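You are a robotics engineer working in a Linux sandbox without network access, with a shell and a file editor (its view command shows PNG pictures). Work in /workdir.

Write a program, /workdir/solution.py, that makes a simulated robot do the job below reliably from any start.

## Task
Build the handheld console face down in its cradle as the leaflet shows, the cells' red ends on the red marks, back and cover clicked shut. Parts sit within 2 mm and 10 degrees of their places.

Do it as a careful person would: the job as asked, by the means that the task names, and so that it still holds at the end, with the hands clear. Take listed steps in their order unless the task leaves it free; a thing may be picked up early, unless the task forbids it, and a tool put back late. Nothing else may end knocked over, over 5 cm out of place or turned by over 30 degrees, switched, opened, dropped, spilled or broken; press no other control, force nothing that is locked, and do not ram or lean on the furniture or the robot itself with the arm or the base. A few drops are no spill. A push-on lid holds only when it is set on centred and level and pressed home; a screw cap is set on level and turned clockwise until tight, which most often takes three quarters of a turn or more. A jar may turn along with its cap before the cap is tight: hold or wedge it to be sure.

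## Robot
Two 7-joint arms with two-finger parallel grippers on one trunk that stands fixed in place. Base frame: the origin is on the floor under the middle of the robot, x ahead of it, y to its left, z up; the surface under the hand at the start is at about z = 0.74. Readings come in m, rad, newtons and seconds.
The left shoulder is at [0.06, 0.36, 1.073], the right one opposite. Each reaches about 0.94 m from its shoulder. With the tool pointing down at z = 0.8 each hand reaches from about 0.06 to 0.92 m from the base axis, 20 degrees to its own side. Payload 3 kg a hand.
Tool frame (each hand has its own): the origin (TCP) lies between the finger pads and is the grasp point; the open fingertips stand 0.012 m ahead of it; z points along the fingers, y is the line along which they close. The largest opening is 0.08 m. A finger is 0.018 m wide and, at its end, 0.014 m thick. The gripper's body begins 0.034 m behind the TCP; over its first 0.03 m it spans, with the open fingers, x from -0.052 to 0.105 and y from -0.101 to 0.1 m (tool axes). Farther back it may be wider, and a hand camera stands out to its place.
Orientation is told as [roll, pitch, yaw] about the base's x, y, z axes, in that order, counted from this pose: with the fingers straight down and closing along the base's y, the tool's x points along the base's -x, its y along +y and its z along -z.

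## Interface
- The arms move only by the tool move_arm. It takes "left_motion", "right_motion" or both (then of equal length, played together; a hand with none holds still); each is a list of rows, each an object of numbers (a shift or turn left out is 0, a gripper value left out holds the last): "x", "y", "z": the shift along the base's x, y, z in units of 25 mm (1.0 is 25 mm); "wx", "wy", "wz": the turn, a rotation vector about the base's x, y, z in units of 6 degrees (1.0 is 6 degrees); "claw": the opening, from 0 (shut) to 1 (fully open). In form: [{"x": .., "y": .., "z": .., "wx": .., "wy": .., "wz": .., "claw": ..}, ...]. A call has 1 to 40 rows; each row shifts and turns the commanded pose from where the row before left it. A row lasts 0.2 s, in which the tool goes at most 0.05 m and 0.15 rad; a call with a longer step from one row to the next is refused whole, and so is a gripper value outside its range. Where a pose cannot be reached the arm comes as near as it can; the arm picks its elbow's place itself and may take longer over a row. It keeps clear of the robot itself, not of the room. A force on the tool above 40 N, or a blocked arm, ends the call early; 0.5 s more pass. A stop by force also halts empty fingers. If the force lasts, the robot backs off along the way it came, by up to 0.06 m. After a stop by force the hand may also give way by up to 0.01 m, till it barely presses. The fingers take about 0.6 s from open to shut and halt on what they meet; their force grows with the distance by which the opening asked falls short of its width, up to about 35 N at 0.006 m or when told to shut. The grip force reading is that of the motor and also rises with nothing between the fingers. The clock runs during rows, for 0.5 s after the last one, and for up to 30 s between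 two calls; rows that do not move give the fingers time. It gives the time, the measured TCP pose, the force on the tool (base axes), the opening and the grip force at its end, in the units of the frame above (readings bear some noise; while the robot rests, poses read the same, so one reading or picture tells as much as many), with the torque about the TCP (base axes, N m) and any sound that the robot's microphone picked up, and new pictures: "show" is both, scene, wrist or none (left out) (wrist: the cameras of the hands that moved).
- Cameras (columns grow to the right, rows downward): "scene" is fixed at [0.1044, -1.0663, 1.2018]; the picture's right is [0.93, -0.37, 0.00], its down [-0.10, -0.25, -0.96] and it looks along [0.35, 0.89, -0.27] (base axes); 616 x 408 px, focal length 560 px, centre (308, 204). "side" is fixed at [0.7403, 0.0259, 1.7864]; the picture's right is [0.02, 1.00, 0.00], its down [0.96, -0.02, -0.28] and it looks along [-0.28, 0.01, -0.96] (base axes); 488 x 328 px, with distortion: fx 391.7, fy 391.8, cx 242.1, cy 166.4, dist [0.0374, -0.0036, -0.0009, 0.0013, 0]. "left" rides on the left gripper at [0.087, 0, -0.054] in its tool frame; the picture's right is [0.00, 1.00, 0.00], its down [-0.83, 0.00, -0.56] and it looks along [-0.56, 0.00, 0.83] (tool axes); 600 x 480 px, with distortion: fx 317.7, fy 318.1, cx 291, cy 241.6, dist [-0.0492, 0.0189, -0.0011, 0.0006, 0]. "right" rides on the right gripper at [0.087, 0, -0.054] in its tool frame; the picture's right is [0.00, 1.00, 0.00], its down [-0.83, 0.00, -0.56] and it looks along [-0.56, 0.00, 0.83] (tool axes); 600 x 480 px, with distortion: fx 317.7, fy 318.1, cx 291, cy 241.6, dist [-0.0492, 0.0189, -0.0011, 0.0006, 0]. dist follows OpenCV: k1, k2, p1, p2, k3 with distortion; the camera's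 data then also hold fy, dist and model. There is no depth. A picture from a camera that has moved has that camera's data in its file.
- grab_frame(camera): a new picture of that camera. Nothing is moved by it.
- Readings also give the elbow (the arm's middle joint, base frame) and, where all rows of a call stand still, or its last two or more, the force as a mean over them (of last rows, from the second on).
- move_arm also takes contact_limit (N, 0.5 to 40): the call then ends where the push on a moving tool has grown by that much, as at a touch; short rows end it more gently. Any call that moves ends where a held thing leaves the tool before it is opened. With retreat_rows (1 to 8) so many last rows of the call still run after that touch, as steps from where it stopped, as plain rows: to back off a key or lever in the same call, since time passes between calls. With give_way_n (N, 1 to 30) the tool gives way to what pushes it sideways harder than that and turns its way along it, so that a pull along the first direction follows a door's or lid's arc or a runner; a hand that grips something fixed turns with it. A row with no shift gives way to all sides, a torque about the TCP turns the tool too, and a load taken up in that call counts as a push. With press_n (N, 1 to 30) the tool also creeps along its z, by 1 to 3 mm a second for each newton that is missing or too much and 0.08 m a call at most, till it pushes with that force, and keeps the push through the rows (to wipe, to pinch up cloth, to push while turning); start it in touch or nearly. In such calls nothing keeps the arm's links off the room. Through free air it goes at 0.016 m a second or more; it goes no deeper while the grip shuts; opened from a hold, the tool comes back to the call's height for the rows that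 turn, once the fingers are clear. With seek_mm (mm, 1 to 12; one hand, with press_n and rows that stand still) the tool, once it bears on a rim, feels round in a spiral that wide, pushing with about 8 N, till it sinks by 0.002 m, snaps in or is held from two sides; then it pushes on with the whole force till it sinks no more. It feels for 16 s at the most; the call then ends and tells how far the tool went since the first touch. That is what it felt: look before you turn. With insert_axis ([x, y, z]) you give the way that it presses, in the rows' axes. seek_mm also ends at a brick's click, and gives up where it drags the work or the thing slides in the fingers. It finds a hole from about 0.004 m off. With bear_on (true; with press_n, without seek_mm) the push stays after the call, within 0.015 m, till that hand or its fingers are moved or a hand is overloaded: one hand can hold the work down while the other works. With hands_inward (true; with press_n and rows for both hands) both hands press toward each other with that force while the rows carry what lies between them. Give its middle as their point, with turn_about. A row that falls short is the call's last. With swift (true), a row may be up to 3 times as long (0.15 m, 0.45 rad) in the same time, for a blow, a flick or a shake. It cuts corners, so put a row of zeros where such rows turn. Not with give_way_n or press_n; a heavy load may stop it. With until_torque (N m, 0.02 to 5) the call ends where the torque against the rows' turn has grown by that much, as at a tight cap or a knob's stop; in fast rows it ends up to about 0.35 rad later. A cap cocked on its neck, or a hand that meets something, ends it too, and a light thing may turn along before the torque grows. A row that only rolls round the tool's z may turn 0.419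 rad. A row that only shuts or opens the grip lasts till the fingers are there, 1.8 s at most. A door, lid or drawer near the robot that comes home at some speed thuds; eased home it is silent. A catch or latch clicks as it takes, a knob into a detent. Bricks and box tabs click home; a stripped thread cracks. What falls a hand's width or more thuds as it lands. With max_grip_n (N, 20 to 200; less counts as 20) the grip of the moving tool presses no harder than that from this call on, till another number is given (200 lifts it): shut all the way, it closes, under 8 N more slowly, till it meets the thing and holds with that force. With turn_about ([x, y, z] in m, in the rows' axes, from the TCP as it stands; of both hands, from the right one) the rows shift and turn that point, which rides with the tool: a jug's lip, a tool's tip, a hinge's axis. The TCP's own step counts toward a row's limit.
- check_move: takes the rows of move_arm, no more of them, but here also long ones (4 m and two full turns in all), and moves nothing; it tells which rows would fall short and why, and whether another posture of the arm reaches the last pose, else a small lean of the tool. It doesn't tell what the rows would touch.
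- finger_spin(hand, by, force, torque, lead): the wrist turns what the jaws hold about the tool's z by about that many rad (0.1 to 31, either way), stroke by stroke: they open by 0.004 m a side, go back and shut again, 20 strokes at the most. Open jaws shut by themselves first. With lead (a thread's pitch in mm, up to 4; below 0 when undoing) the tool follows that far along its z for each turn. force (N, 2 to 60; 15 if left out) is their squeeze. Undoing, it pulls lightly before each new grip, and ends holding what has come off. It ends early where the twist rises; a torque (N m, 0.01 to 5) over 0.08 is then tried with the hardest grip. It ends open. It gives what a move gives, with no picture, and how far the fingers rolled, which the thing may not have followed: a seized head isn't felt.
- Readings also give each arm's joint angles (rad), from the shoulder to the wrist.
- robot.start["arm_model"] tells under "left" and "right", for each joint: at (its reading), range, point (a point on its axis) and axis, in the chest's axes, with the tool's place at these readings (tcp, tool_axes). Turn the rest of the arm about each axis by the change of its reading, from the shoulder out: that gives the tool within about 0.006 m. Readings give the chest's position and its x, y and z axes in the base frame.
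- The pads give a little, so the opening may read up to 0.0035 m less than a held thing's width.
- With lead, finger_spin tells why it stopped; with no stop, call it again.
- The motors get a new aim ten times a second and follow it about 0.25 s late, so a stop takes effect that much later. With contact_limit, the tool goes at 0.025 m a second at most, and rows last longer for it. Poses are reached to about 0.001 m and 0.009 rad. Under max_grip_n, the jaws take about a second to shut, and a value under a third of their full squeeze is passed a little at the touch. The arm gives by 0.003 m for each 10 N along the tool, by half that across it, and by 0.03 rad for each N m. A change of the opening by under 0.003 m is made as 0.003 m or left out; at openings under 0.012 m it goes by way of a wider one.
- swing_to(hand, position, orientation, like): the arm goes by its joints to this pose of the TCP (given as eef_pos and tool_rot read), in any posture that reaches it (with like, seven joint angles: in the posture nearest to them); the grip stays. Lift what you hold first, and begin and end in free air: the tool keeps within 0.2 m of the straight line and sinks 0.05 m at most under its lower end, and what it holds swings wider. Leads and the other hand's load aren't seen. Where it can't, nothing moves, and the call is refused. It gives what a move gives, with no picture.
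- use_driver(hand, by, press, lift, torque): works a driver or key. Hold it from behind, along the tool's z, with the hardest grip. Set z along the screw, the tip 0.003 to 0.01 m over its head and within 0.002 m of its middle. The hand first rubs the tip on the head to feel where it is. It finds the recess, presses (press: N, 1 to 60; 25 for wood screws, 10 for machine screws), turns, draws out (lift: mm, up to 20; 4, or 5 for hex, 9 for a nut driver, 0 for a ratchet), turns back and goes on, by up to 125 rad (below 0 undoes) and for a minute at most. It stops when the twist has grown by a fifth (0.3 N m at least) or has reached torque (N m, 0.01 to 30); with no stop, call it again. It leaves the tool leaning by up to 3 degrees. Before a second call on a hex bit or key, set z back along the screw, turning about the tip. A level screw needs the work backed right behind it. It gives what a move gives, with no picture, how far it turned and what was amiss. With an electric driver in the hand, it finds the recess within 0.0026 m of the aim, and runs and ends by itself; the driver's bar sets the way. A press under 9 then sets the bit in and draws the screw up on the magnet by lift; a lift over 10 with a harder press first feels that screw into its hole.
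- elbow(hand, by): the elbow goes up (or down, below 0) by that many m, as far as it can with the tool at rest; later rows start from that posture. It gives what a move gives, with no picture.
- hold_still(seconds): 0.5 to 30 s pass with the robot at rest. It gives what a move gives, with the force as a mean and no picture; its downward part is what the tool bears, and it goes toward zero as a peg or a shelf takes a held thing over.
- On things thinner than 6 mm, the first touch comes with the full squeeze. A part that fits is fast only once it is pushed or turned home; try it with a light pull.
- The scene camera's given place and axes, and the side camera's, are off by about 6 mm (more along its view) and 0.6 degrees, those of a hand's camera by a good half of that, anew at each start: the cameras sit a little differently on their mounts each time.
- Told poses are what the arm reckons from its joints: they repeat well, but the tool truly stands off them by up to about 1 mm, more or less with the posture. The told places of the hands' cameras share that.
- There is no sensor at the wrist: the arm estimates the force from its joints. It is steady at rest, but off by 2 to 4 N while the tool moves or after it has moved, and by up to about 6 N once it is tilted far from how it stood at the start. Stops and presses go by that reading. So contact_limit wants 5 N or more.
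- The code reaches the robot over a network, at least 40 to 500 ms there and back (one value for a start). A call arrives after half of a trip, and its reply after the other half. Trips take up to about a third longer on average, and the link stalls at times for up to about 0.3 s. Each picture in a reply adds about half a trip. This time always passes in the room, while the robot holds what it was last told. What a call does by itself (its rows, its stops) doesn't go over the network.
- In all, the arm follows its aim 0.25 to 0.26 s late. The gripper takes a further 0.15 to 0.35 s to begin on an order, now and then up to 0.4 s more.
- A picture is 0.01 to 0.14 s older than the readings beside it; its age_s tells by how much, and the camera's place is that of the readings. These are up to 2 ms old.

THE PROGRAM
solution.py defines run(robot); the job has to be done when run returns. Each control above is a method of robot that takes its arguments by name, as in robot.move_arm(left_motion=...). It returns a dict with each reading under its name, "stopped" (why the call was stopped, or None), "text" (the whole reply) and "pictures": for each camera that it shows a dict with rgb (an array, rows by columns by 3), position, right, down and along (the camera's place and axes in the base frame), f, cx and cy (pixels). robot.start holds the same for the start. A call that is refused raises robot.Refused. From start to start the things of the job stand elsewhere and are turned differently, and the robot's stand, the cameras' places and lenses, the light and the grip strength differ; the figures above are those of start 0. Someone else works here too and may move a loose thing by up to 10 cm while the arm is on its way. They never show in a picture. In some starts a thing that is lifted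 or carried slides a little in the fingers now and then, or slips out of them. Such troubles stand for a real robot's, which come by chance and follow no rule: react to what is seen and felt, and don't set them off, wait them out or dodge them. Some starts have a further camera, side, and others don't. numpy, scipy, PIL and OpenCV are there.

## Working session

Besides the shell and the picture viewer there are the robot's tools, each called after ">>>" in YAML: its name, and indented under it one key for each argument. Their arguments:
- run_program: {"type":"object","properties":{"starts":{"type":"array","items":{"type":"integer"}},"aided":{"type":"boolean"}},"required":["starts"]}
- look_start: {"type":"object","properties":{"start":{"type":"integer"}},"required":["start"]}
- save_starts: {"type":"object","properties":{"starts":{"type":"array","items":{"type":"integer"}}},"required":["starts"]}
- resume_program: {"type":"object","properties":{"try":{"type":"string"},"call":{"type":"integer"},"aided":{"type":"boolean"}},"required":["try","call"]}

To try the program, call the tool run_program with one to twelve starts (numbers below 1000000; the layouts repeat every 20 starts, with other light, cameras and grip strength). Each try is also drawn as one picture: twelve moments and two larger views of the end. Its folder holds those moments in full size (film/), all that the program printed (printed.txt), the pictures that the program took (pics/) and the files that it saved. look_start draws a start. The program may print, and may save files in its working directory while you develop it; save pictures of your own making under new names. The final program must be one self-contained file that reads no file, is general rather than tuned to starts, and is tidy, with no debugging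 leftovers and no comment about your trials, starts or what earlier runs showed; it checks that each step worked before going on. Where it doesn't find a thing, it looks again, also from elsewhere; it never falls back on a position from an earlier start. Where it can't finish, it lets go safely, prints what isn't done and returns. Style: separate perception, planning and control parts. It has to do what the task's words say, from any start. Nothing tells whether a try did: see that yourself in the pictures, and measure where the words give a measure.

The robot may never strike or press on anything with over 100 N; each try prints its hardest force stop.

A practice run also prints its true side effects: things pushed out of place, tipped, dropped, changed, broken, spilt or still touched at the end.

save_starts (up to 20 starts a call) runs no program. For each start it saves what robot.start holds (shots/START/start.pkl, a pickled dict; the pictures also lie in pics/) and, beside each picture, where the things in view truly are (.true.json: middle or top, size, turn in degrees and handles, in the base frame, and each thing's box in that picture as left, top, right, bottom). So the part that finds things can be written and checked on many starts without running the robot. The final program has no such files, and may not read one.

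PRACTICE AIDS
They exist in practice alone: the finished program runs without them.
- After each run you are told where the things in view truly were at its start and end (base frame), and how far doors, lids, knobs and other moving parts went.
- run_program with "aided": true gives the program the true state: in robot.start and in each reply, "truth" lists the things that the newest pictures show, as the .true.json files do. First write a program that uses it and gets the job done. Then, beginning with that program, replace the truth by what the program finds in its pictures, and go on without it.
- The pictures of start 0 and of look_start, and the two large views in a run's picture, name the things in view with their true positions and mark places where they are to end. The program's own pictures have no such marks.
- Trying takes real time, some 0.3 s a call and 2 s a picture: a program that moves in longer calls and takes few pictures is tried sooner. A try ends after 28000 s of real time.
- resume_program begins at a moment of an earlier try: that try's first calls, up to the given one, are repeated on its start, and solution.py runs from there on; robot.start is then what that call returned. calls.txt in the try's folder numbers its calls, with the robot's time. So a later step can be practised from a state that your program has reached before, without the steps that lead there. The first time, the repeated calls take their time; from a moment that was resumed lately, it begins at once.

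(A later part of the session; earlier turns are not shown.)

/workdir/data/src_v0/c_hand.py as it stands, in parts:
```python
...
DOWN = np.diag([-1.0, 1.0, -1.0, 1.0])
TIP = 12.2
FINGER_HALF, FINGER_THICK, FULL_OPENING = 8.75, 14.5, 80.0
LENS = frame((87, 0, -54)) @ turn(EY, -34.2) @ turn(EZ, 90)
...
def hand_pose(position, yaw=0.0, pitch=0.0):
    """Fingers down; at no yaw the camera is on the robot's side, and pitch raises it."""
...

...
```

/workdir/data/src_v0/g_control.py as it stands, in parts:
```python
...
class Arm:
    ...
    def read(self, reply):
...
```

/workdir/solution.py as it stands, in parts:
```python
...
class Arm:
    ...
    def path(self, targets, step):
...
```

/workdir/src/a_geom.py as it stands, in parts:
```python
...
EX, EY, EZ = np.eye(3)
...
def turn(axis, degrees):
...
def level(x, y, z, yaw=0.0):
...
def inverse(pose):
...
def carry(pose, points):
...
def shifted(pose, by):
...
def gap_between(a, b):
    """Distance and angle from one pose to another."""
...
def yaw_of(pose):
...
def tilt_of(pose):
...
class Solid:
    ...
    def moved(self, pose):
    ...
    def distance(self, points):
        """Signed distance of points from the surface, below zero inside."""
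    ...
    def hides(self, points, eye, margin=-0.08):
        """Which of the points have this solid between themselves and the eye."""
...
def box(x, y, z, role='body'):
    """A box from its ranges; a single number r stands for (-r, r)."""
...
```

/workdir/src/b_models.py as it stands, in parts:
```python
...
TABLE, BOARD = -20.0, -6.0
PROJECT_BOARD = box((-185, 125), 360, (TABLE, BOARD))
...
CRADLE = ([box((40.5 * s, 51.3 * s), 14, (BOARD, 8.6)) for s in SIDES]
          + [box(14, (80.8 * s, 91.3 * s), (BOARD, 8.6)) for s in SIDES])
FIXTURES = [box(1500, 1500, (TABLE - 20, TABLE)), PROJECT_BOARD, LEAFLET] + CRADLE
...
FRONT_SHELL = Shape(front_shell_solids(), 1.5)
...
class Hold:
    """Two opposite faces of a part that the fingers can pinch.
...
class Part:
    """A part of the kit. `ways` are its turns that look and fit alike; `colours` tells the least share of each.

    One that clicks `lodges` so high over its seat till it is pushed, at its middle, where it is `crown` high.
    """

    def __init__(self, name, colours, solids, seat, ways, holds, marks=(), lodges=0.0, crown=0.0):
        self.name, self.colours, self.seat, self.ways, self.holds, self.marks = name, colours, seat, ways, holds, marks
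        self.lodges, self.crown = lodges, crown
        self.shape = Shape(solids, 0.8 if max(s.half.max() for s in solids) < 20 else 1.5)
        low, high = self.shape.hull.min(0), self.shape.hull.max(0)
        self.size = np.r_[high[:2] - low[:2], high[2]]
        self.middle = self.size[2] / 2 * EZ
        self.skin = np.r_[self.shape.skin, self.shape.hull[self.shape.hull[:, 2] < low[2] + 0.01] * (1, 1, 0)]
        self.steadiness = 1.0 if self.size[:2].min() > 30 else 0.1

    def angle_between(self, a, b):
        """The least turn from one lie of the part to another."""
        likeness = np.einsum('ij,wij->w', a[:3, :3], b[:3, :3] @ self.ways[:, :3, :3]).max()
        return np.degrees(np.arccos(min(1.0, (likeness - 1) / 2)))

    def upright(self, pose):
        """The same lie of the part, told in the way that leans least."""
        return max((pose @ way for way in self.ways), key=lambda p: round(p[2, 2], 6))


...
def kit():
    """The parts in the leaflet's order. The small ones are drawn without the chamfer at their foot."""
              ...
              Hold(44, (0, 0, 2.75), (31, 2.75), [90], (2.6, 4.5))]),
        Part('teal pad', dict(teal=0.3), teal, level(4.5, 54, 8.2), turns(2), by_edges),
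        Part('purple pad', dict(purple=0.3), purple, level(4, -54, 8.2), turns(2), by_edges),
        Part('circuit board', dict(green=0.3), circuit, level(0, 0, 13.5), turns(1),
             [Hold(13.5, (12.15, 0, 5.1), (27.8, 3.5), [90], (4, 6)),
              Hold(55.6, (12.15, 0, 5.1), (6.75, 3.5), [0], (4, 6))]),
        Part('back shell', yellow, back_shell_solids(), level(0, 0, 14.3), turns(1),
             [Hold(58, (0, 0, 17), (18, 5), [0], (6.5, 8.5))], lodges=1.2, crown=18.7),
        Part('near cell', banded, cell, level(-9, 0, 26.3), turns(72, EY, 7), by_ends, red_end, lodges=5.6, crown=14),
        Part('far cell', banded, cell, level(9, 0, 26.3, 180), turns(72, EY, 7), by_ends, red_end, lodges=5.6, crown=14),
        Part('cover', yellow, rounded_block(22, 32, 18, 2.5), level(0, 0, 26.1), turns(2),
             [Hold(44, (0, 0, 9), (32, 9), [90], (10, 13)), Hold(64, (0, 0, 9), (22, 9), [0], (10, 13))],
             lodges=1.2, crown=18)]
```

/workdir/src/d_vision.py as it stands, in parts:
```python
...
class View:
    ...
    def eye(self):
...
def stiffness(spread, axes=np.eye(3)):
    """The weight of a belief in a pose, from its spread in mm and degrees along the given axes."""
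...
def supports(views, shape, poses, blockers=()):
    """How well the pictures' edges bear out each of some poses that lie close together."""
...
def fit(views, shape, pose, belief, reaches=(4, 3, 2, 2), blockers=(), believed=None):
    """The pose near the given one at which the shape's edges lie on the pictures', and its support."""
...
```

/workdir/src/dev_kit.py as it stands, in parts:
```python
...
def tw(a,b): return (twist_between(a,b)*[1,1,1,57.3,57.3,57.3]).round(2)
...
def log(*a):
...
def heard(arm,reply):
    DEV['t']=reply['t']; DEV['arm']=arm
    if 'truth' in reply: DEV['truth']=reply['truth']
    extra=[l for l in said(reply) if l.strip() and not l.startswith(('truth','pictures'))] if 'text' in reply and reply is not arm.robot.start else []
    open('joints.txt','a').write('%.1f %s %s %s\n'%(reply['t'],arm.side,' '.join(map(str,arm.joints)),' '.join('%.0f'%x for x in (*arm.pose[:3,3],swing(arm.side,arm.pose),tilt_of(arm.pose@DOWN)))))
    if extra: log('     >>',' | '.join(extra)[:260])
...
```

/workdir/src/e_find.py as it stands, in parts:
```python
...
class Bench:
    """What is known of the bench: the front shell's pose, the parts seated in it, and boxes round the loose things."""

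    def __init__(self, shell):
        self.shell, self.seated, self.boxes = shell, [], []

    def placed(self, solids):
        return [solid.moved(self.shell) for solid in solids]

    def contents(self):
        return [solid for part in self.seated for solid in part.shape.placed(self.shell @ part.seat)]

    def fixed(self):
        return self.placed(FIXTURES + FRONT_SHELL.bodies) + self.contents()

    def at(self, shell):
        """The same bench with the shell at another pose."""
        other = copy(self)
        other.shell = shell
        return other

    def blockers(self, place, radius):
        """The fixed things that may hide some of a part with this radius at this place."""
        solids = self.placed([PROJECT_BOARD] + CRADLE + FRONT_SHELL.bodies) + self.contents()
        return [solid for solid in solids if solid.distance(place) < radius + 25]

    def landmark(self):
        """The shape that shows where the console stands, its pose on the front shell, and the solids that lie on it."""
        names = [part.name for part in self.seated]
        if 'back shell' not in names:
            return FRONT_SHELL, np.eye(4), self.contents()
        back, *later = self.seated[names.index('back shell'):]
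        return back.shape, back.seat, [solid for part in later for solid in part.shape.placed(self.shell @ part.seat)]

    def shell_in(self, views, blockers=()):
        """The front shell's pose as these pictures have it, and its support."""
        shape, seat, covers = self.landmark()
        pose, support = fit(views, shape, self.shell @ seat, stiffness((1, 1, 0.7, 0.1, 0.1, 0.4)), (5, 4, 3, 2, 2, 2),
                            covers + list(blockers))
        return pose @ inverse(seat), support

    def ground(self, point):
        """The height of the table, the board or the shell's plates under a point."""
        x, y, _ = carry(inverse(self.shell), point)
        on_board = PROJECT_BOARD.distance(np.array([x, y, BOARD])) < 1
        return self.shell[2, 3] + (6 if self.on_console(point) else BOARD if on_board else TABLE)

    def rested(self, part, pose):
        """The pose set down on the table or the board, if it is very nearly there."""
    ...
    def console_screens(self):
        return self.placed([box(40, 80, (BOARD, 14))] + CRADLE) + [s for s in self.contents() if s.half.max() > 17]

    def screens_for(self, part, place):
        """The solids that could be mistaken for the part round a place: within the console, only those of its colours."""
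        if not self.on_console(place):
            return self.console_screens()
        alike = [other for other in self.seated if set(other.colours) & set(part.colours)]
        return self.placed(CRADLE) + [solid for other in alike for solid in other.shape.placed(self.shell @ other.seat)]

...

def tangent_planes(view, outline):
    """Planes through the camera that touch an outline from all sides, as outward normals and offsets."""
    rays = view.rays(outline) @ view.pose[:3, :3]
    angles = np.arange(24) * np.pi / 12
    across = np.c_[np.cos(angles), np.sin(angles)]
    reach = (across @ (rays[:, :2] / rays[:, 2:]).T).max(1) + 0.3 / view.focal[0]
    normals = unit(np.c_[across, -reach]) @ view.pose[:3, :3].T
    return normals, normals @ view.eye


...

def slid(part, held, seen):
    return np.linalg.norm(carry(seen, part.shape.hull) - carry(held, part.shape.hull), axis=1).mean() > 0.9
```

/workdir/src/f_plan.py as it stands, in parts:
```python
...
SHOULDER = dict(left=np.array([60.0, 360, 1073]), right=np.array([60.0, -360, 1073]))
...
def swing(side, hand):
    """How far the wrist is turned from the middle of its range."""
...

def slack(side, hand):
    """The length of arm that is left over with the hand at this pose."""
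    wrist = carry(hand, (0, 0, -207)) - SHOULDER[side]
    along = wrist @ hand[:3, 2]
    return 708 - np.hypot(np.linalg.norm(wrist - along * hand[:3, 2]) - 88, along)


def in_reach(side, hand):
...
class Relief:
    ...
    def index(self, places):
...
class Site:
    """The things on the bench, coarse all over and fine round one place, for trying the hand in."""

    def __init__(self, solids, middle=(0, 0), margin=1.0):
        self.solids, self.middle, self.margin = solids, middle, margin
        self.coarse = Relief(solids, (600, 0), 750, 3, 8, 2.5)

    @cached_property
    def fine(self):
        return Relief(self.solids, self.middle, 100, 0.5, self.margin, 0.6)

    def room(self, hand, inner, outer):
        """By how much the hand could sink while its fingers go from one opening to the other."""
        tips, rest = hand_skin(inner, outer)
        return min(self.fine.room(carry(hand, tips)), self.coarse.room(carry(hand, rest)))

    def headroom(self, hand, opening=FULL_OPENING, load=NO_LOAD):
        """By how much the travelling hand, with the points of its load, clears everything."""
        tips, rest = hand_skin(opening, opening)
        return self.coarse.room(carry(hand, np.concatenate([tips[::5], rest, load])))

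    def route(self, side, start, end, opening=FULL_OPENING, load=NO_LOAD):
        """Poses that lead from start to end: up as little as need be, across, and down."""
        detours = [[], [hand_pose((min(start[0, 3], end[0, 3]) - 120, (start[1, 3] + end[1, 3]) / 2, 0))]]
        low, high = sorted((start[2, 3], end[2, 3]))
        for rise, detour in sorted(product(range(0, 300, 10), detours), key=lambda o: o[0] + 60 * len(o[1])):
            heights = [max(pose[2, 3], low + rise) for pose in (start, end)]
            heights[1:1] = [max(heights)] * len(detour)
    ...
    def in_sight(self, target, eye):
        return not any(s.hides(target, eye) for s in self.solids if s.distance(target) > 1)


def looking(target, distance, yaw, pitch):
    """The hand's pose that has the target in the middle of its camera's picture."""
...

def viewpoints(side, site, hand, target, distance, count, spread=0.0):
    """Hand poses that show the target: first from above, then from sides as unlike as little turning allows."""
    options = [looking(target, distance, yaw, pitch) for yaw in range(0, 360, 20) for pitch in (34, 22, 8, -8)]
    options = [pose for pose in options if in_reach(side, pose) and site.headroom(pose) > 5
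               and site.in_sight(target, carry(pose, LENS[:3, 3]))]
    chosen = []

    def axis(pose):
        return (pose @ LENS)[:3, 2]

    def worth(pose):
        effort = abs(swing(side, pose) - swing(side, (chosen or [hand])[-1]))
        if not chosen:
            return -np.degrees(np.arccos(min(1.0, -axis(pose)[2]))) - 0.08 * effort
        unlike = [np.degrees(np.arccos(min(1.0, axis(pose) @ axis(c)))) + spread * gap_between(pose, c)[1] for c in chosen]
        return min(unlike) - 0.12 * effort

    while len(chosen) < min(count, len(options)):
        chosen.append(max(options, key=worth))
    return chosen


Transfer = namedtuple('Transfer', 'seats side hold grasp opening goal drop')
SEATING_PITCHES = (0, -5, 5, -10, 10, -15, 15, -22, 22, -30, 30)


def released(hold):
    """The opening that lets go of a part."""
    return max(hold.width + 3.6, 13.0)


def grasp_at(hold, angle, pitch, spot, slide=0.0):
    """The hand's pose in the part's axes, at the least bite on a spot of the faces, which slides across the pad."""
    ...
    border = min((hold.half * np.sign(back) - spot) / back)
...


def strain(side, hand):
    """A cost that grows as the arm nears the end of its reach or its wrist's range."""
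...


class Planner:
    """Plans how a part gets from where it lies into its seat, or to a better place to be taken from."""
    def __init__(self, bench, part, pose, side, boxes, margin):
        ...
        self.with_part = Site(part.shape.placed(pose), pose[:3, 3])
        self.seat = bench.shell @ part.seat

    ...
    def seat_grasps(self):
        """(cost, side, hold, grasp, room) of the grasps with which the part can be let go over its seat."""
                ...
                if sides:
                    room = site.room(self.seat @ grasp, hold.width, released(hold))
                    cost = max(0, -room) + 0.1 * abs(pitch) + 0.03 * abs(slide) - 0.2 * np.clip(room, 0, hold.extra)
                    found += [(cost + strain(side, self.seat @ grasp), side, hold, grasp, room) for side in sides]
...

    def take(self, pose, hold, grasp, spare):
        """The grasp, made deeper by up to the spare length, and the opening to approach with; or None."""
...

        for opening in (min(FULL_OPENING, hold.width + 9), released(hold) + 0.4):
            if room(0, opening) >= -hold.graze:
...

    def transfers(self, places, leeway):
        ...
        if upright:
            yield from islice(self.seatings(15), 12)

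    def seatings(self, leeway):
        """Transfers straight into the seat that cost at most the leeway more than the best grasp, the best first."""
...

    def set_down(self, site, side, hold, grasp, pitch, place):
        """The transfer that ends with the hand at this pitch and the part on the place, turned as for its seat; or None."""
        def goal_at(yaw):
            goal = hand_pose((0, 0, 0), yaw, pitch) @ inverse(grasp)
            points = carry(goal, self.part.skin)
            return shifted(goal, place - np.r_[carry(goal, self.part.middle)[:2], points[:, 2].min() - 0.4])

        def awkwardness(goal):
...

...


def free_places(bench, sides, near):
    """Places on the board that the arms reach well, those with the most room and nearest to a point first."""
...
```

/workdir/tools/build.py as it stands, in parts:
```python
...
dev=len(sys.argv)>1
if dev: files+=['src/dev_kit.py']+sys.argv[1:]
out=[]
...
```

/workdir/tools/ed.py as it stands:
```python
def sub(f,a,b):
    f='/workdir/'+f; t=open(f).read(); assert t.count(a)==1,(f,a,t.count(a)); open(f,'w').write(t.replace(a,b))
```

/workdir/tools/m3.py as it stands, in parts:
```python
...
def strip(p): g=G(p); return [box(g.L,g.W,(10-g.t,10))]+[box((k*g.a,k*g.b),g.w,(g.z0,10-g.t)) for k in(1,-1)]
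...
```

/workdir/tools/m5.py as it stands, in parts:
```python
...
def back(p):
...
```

```bash
cd /workdir && cp -r src /tmp/src_017 && cat > /tmp/e1.py <<'E'
import sys; sys.path.insert(0,'/workdir/tools')
from ed import sub
# ---- models
sub('src/b_models.py',"np.arccos(min(1.0, (likeness - 1) / 2))","np.arccos(np.clip((likeness - 1) / 2, -1, 1))")
sub('src/b_models.py',"""        self.lodges, self.crown = lodges, crown
""","""        self.lodges, self.soft = lodges, holds[0].soft
""")
sub('src/b_models.py',"""        self.middle = self.size[2] / 2 * EZ
""","""        self.middle, self.crown = self.size[2] / 2 * EZ, crown or self.size[2]
""")
sub('src/b_models.py',"""    One that clicks `lodges` so high over its seat till it is pushed, at its middle, where it is `crown` high.
""","""    One that clicks `lodges` so high over its seat till it is pushed. At its middle, where that is done, it is `crown` high.
""")
sub('src/b_models.py',"marks=(), lodges=0.0, crown=0.0):","marks=(), lodges=0.0, crown=None):")
sub('src/b_models.py',"red_end, lodges=5.6, crown=14),\n        Part('far","red_end, lodges=5.6),\n        Part('far")
sub('src/b_models.py',"red_end, lodges=5.6, crown=14)","red_end, lodges=5.6)")
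sub('src/b_models.py',"lodges=1.2, crown=18)]","lodges=1.2)]")
sub('src/b_models.py',"""    def angle_between(self, a, b):""",'''    @cached_property
    def nips(self):
        """Shallow holds on each solid of the part, for where the fingers cannot get at its proper ones."""
        nips = []
        for solid in self.shape.bodies:
            x, y, z = solid.half
            across = [(2 * x, (1, z), range(0, 180, 15))] if solid.is_round else [(2 * y, (x, z), [0]), (2 * x, (y, z), [90])]
            for width, half, angles in across + [(2 * z, np.array([x, y]) * (0.7 if solid.is_round else 1), None)]:
                if width < 72:
                    nips.append(Hold(width, (0, 0, 0), half, angles, (1.4, 5), soft=self.soft and width > 10))
                    nips[-1].base = solid.pose @ nips[-1].base
        return nips

    def angle_between(self, a, b):''')
# ---- bench
sub('src/e_find.py','''    """What is known of the bench: the front shell's pose, the parts seated in it, and boxes round the loose things."""

    def __init__(self, shell):
        self.shell, self.seated, self.boxes = shell, [], []

    def placed(self, solids):
        return [solid.moved(self.shell) for solid in solids]

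    def contents(self):
        return [solid for part in self.seated for solid in part.shape.placed(self.shell @ part.seat)]

    def fixed(self):
        return self.placed(FIXTURES + FRONT_SHELL.bodies) + self.contents()

    def at(self, shell):
        """The same bench with the shell at another pose."""
        other = copy(self)
        other.shell = shell
        return other

    def blockers(self, place, radius):
        """The fixed things that may hide some of a part with this radius at this place."""
        solids = self.placed([PROJECT_BOARD] + CRADLE + FRONT_SHELL.bodies) + self.contents()
        return [solid for solid in solids if solid.distance(place) < radius + 25]

    def landmark(self):
        """The shape that shows where the console stands, its pose on the front shell, and the solids that lie on it."""
        names = [part.name for part in self.seated]
        if 'back shell' not in names:
            return FRONT_SHELL, np.eye(4), self.contents()
        back, *later = self.seated[names.index('back shell'):]
        return back.shape, back.seat, [solid for part in later for solid in part.shape.placed(self.shell @ part.seat)]

    def shell_in(self, views, blockers=()):
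        """The front shell's pose as these pictures have it, and its support."""
        shape, seat, covers = self.landmark()
        pose, support = fit(views, shape, self.shell @ seat, stiffness((1, 1, 0.7, 0.1, 0.1, 0.4)), (5, 4, 3, 2, 2, 2),
                            covers + list(blockers))
        return pose @ inverse(seat), support
''','''    """What is known of the bench: where the cradle stands, how the front shell lies in the play that this leaves it,
    the parts seated in the shell, and boxes round the loose things."""

    def __init__(self, cradle):
        self.cradle, self.shell, self.seated, self.boxes = cradle, cradle, [], []

    def placed(self, solids):
        return [solid.moved(self.cradle) for solid in solids]

    def solids_of(self, parts):
        return [solid for part in parts for solid in part.shape.placed(self.shell @ part.seat)]

    def console(self):
        return FRONT_SHELL.placed(self.shell) + self.solids_of(self.seated)

    def fixed(self):
        return self.placed(FIXTURES) + self.console()

    def blockers(self, place, radius):
        """The fixed things that may hide some of a part with this radius at this place."""
        return [solid for solid in self.placed([PROJECT_BOARD] + CRADLE) + self.console() if solid.distance(place) < radius + 25]

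    def uppermost(self):
        """The shape of the shell that shows from above, its pose on the front shell, and the parts that lie on it."""
        for count, part in enumerate(self.seated, 1):
            if part.name == 'back shell':
                return part.shape, part.seat, self.seated[count:]
        return FRONT_SHELL, np.eye(4), self.seated

    def follow_shell(self, views, blockers):
        """Takes the shell's pose from these pictures; tells whether they show it in its cradle."""
        shape, seat, parts = self.uppermost()
        blockers, run = self.solids_of(parts) + blockers, np.arange(-1.5, 1.6, 0.5)
        poses = [self.cradle @ level(x, y, 0, yaw) @ seat for yaw, x, y in product(np.arange(-2.7, 2.8, 0.3), run, run)]
        pose, support = fit(views, shape, poses[supports(views, shape, poses, blockers).argmax()],
                            stiffness((1, 1, 0.7, 0.1, 0.1, 0.4)), (3, 3, 2, 2, 2, 2), blockers)
        if support > 0.22:
            self.shell = pose @ inverse(seat)
        log('   shell', tw(self.cradle, pose @ inverse(seat)), '%.2f' % support)  #dev
        return support > 0.22
''')
t=open('/workdir/src/e_find.py').read()
a=t.index('    def ground(self, point):'); b=t.index('def tangent_planes')
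body=t[a:b].replace('self.shell','self.cradle')
body=body.replace('''        return self.placed([box(40, 80, (BOARD, 14))] + CRADLE) + [s for s in self.contents() if s.half.max() > 17]''','''        large = [solid for solid in self.solids_of(self.seated) if solid.half.max() > 17]
        return [box(40, 80, (BOARD, 14)).moved(self.shell)] + self.placed(CRADLE) + large''')
body=body.replace('''        alike = [other for other in self.seated if set(other.colours) & set(part.colours)]
        return self.placed(CRADLE) + [solid for other in alike for solid in other.shape.placed(self.cradle @ other.seat)]''','''        return self.placed(CRADLE) + self.solids_of(p for p in self.uppermost()[2] if set(p.colours) & set(part.colours))''')
t=t[:a]+body+t[b:]
t=t.replace('''def slid(part, held, seen):
    return np.linalg.norm(carry(seen, part.shape.hull) - carry(held, part.shape.hull), axis=1).mean() > 0.9''','''def shift_of(part, a, b):
    """How far the part's outline moves, on average, from one pose to another."""
    return np.linalg.norm(carry(a, part.shape.hull) - carry(b, part.shape.hull), axis=1).mean()''')
open('/workdir/src/e_find.py','w').write(t)
# ---- plan
sub('src/f_plan.py','''        return not any(s.hides(target, eye) for s in self.solids if s.distance(target) > 1)''','''        return not any(s.hides(target, eye) for s in self.solids if s.distance(target) > 8)''')
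t=open('/workdir/src/f_plan.py').read()
a=t.index('def viewpoints('); b=t.index('Transfer = namedtuple')
t=t[:a]+'''def viewpoints(side, site, hand, target, distance, count, spread=0.0):
    """Hand poses that show the target: first from above, then from sides as unlike as little turning allows."""
    options, chosen = [], []
    for yaw, pitch in product(range(0, 360, 20), (34, 22, 8, -8, -22)):
        for farther in (0, 25, 60):
            pose = looking(target, distance + farther, yaw, pitch)
            if in_reach(side, pose) and site.headroom(pose) > 5 and site.in_sight(target, carry(pose, LENS[:3, 3])):
                cramp = max(0, 350 - np.linalg.norm((wrist_of(pose) - SHOULDER[side])[:2]))
                options.append((pose, 0.4 * farther + 30 * (pitch < -10) + 0.2 * cramp))
                break

    def axis(pose):
        return (pose @ LENS)[:3, 2]

    def unlike(pose):
        return min(np.degrees(np.arccos(min(1.0, axis(pose) @ axis(c)))) + spread * gap_between(pose, c)[1] for c in chosen)

    def worth(pose, fault):
        effort = abs(swing(side, pose) - swing(side, (chosen or [hand])[-1]))
        if not chosen:
            return -np.degrees(np.arccos(min(1.0, -axis(pose)[2]))) - 0.08 * effort - fault
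        return unlike(pose) - 0.12 * effort - fault

    while options and len(chosen) < count:
        chosen.append(max(options, key=lambda option: worth(*option))[0])
        options = [(pose, fault) for pose, fault in options if unlike(pose) > 11]
    return chosen


'''+t[b:]
open('/workdir/src/f_plan.py','w').write(t)
sub('src/f_plan.py','''def slack(side, hand):
    """The length of arm that is left over with the hand at this pose."""
    wrist = carry(hand, (0, 0, -207)) - SHOULDER[side]''','''def wrist_of(hand):
    return carry(hand, (0, 0, -207))


def slack(side, hand):
    """The length of arm that is left over with the hand at this pose."""
    wrist = wrist_of(hand) - SHOULDER[side]''')
sub('src/f_plan.py','''def grasp_at(''','''def release_room(site, hand, hold):
    """By how much the hand could sink while it lets go; the fingers may overshoot their opening."""
    return site.room(hand, hold.width, released(hold) + 4)


def grasp_at(''')
sub('src/f_plan.py',"room = site.room(self.seat @ grasp, hold.width, released(hold))","room = release_room(site, self.seat @ grasp, hold)")
sub('src/f_plan.py',"for opening in (min(FULL_OPENING, hold.width + 9), released(hold) + 0.4):","for opening in (min(FULL_OPENING, hold.width + 9), hold.width + 4):")
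sub('src/f_plan.py','''            yield from islice(self.seatings(15), 12)
''','''            yield from islice(self.seatings(15), 12)
''')
sub('src/f_plan.py','''    def set_down(self''','''    def rescues(self, place):
        """Transfers that take the part by whatever the fingers can reach of it, and set it down as it is at the place."""
        options, middle = [], carry(self.pose, self.part.middle)
        for hold in self.part.nips:
            spots = [k * hold.half * (hold.half == hold.half.max()) for k in (0, -0.5, 0.5, -1, 1)[:5 if hold.half.max() > 8 else 1]]
            for angle, pitch in product(hold.angles, range(-180, 180, 12)):
                axes = self.pose @ hold.base @ hand_pose((0, 0, 0), angle, pitch)
                lean, roll = tilt_of(axes @ DOWN), abs(axes[2, 1])
                for spot, slide in product(spots, (0, -4, 4, -7, 7)) if lean < 46 and roll < 0.6 else ():
                    grasp = grasp_at(hold, angle, pitch, spot, slide)
                    lever = np.linalg.norm((carry(self.pose @ hold.base @ turn(EZ, angle), (spot[0], 0, spot[1])) - middle)[:2])
                    options.append((0.02 * lean + 2 * roll + 0.1 * abs(slide) + 0.05 * lever + 2 / (1 + hold.width), hold, grasp))
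        goal = set_on(self.part, self.pose, place)
        for _, hold, grasp in sorted(options, key=lambda o: o[0]):
            sides = [side for side in SHOULDER if in_reach(side, self.pose @ grasp) and in_reach(side, goal @ grasp)]
            taken = sides and self.take(self.pose, hold, grasp, hold.extra)
            if taken:
                side = min(sides, key=lambda s: strain(s, self.pose @ grasp) + 0.3 * (s != self.side))
                yield Transfer(False, side, hold, *taken, inverse(self.bench.shell) @ goal, 0)

    def set_down(self''')
sub('src/f_plan.py','''        def goal_at(yaw):
            goal = hand_pose((0, 0, 0), yaw, pitch) @ inverse(grasp)
            points = carry(goal, self.part.skin)
            return shifted(goal, place - np.r_[carry(goal, self.part.middle)[:2], points[:, 2].min() - 0.4])
''','''        def goal_at(yaw):
            return set_on(self.part, hand_pose((0, 0, 0), yaw, pitch) @ inverse(grasp), place)
''')
sub('src/f_plan.py','''def strain(side, hand):''','''def set_on(part, pose, place):
    """The pose shifted so that the part stands just over the place."""
    return shifted(pose, place - np.r_[carry(pose, part.middle)[:2], carry(pose, part.skin)[:, 2].min() - 0.4])


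def strain(side, hand):''')
sub('src/f_plan.py','''def free_places(bench, sides, near):''','''def pressing(bench, part, sides):
    """The side and pose of a shut hand that rests on the middle of the seated part, with the most room to sink."""
    seat = bench.shell @ part.seat
    site, top = Site(bench.fixed(), seat[:3, 3], 1.5), carry(seat, (part.crown + TIP) * EZ)
    hands = [hand_pose(top, yaw_of(seat) + yaw) for yaw in range(0, 360, 90 if part.lodges else 15)]

    def cost(side, hand):
        return strain(side, hand) + 0.002 * abs(swing(side, hand)) + 0.3 * (side != sides[0]) - min(2, site.room(hand, 0, 0))

    return min(product(sides, hands), key=lambda option: cost(*option))


def free_places(bench, sides, near):''')
t=open('/workdir/src/f_plan.py').read()
a=t.index('def free_places'); t=t[:a]+t[a:].replace('bench.shell','bench.cradle'); open('/workdir/src/f_plan.py','w').write(t)
sub('src/dev_kit.py',"""if l.strip() and not l.startswith(('truth','pictures'))]""","""if l.strip() and not l.startswith(('truth','pictures','stops so far'))]""")
E
python3 /tmp/e1.py && cat > tools/v3.py <<'E'
from kv import *
import f_plan
K=kit()
for S in (level(637,41,760,0),level(737,141,760,0),level(537,-59,760,0)):
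  out=[]
  for i,p in enumerate(K):
    B=Bench(S); B.seated=K[:i]; r=[]
    for extra in (0,4):
        f_plan.release_room=lambda site,hand,hold: site.room(hand,hold.width,released(hold)+extra)
        c,side,hold,g,room=Planner(B,p,level(500,0,754),'left',[],1).seat_grasps[0]; r.append('%.1f/%.0f'%(-room,tilt_of(g@DOWN)))
    side,h=pressing(B,p,['left','right']); out.append('%s %s press y%.0f r%.1f'%(p.name[:8],'>'.join(r),yaw_of(h@DOWN),Site(B.fixed(),(S@p.seat)[:3,3],1.5).room(h,0,0)))
  print(' | '.join(out))
E
OMP_NUM_THREADS=1 python3 tools/v3.py
```

```text
blue key 2.0/5>4.1/22 press y-45 r1.4 | red key 8.5/0>8.5/0 press y-75 r-6.1 | cross ke 8.5/0>8.5/0 press y-75 r1.4 | left sho -0.3/5>1.1/15 press y-75 r4.1 | right sh -0.9/0>-0.9/0 press y-75 r4.1 | start ke 9.0/0>9.0/0 press y0 r0.9 | loudspea 5.2/0>5.2/0 press y0 r4.7 | screen 2.6/0>2.6/0 press y-75 r5.7 | teal pad 5.5/0>5.5/0 press y-75 r3.4 | purple p 6.3/0>6.3/0 press y-75 r3.6 | circuit  -8.7/0>-4.0/0 press y-75 r12.7 | back she -14.1/0>-14.1/0 press y-90 r10.3 | near cel 5.1/0>5.1/0 press y-90 r3.1 | far cell 5.1/0>5.1/0 press y-0 r3.1 | cover -7.2/0>-7.2/0 press y-90 r3.4
blue key 2.0/5>4.1/22 press y-45 r1.4 | red key 8.5/0>8.5/0 press y-60 r-6.1 | cross ke 8.5/0>8.5/0 press y-60 r1.4 | left sho -0.3/5>1.1/15 press y-60 r4.1 | right sh -0.9/0>-0.9/0 press y-60 r4.1 | start ke 9.0/0>9.0/0 press y0 r0.9 | loudspea 5.2/0>5.2/0 press y0 r4.7 | screen 2.6/0>2.6/0 press y-60 r5.7 | teal pad 5.5/0>5.5/0 press y-60 r3.6 | purple p 6.3/0>6.3/0 press y-60 r3.6 | circuit  -8.7/0>-4.0/0 press y-60 r12.7 | back she -14.1/0>-14.1/0 press y-90 r10.3 | near cel 5.1/0>5.1/0 press y-90 r3.1 | far cell 5.1/0>5.1/0 press y-0 r3.1 | cover -7.2/0>-7.2/0 press y-90 r3.4
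blue key 2.0/5>4.1/22 press y-45 r1.4 | red key 8.5/0>8.5/0 press y-75 r-6.1 | cross ke 8.5/0>8.5/0 press y-75 r1.4 | left sho -0.3/5>1.1/15 press y-75 r4.1 | right sh -0.9/0>-0.9/0 press y-90 r4.1 | start ke 9.0/0>9.0/0 press y0 r0.9 | loudspea 5.2/0>5.2/0 press y0 r4.7 | screen 2.6/0>2.6/0 press y-90 r5.7 | teal pad 5.5/0>5.5/0 press y-75 r3.4 | purple p 6.3/0>6.3/0 press y-90 r3.4 | circuit  -8.7/0>-4.0/0 press y-90 r12.7 | back she -14.1/0>-14.1/0 press y-90 r10.3 | near cel 5.1/0>5.1/0 press y-90 r3.1 | far cell 5.1/0>5.1/0 press y-0 r3.1 | cover -7.2/0>-7.2/0 press y-90 r3.4
```

```bash
cd /workdir && cat > /tmp/e2.py <<'E'
import sys; sys.path.insert(0,'/workdir/tools')
from ed import sub
sub('src/f_plan.py',"    return site.room(hand, hold.width, released(hold) + 4)","    return site.room(hand, hold.width, released(hold) + 4) - 0.5")
sub('src/f_plan.py',"max(0, -room) + 0.1 * abs(pitch)","max(0, -room) + 0.22 * abs(pitch)")
E
python3 /tmp/e2.py; cat > tools/v3.py <<'E'
from kv import *
K=kit(); S=level(637,41,760,0)
for i,p in enumerate(K[:10]):
    B=Bench(S); B.seated=K[:i]; seen=[]
    for c,side,hold,g,room in Planner(B,p,level(500,0,754),'left',[],1).seat_grasps:
        s='w%d %.1f/%.0f c%.1f'%(hold.width,-room,tilt_of(g@DOWN),c)
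        if s.split(' c')[0] not in [x.split(' c')[0] for x in seen]: seen.append(s)
    print(p.name,seen[:6])
E
OMP_NUM_THREADS=1 python3 tools/v3.py
```

```text
blue key ['w13 6.9/5 c8.0', 'w13 8.1/0 c8.1', 'w13 7.3/5 c8.4', 'w13 7.5/5 c8.6', 'w13 6.5/10 c8.7', 'w13 7.7/5 c8.8']
red key ['w13 9.0/0 c9.0', 'w13 8.6/5 c9.7', 'w13 8.7/5 c9.8', 'w13 8.9/5 c10.0', 'w13 9.1/5 c10.2', 'w13 8.2/10 c10.4']
cross key ['w28 9.0/0 c9.0', 'w28 8.9/5 c10.0', 'w28 9.2/5 c10.3', 'w28 9.6/5 c10.7', 'w28 9.8/5 c10.9', 'w28 9.2/10 c11.4']
left shoulder key ['w9 4.0/0 c4.0', 'w9 3.2/5 c4.3', 'w9 2.4/10 c4.6', 'w9 1.6/15 c4.9', 'w9 4.8/5 c5.9', 'w9 2.5/22 c7.3']
right shoulder key ['w9 -0.4/0 c-0.1', 'w9 0.2/5 c1.3', 'w9 0.4/5 c1.5', 'w9 0.9/10 c3.1', 'w9 1.1/10 c3.3', 'w9 1.6/15 c4.9']
start key strip ['w9 9.5/0 c9.5', 'w9 10.3/5 c11.4', 'w9 11.0/10 c13.2', 'w9 11.7/15 c15.0', 'w32 16.0/0 c16.0', 'w32 15.9/5 c17.0']
loudspeaker ['w13 5.7/0 c5.7', 'w13 6.5/5 c7.6', 'w13 9.0/0 c9.0', 'w13 7.2/10 c9.4', 'w13 8.4/5 c9.5', 'w13 7.8/10 c10.0']
screen ['w62 3.1/0 c3.2', 'w62 3.9/5 c5.1', 'w62 4.6/10 c6.9', 'w62 5.1/10 c7.4', 'w62 7.5/0 c7.5', 'w62 7.1/5 c8.2']
teal pad ['w33 6.0/0 c6.0', 'w33 6.8/0 c6.9', 'w33 6.8/5 c7.9', 'w33 7.6/5 c8.8', 'w33 7.5/10 c9.7', 'w34 10.1/0 c10.1']
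purple pad ['w33 6.8/0 c7.0', 'w33 6.8/5 c8.1', 'w33 7.6/5 c8.9', 'w33 7.5/10 c9.9', 'w34 10.1/0 c10.1', 'w33 8.3/10 c10.7']
```

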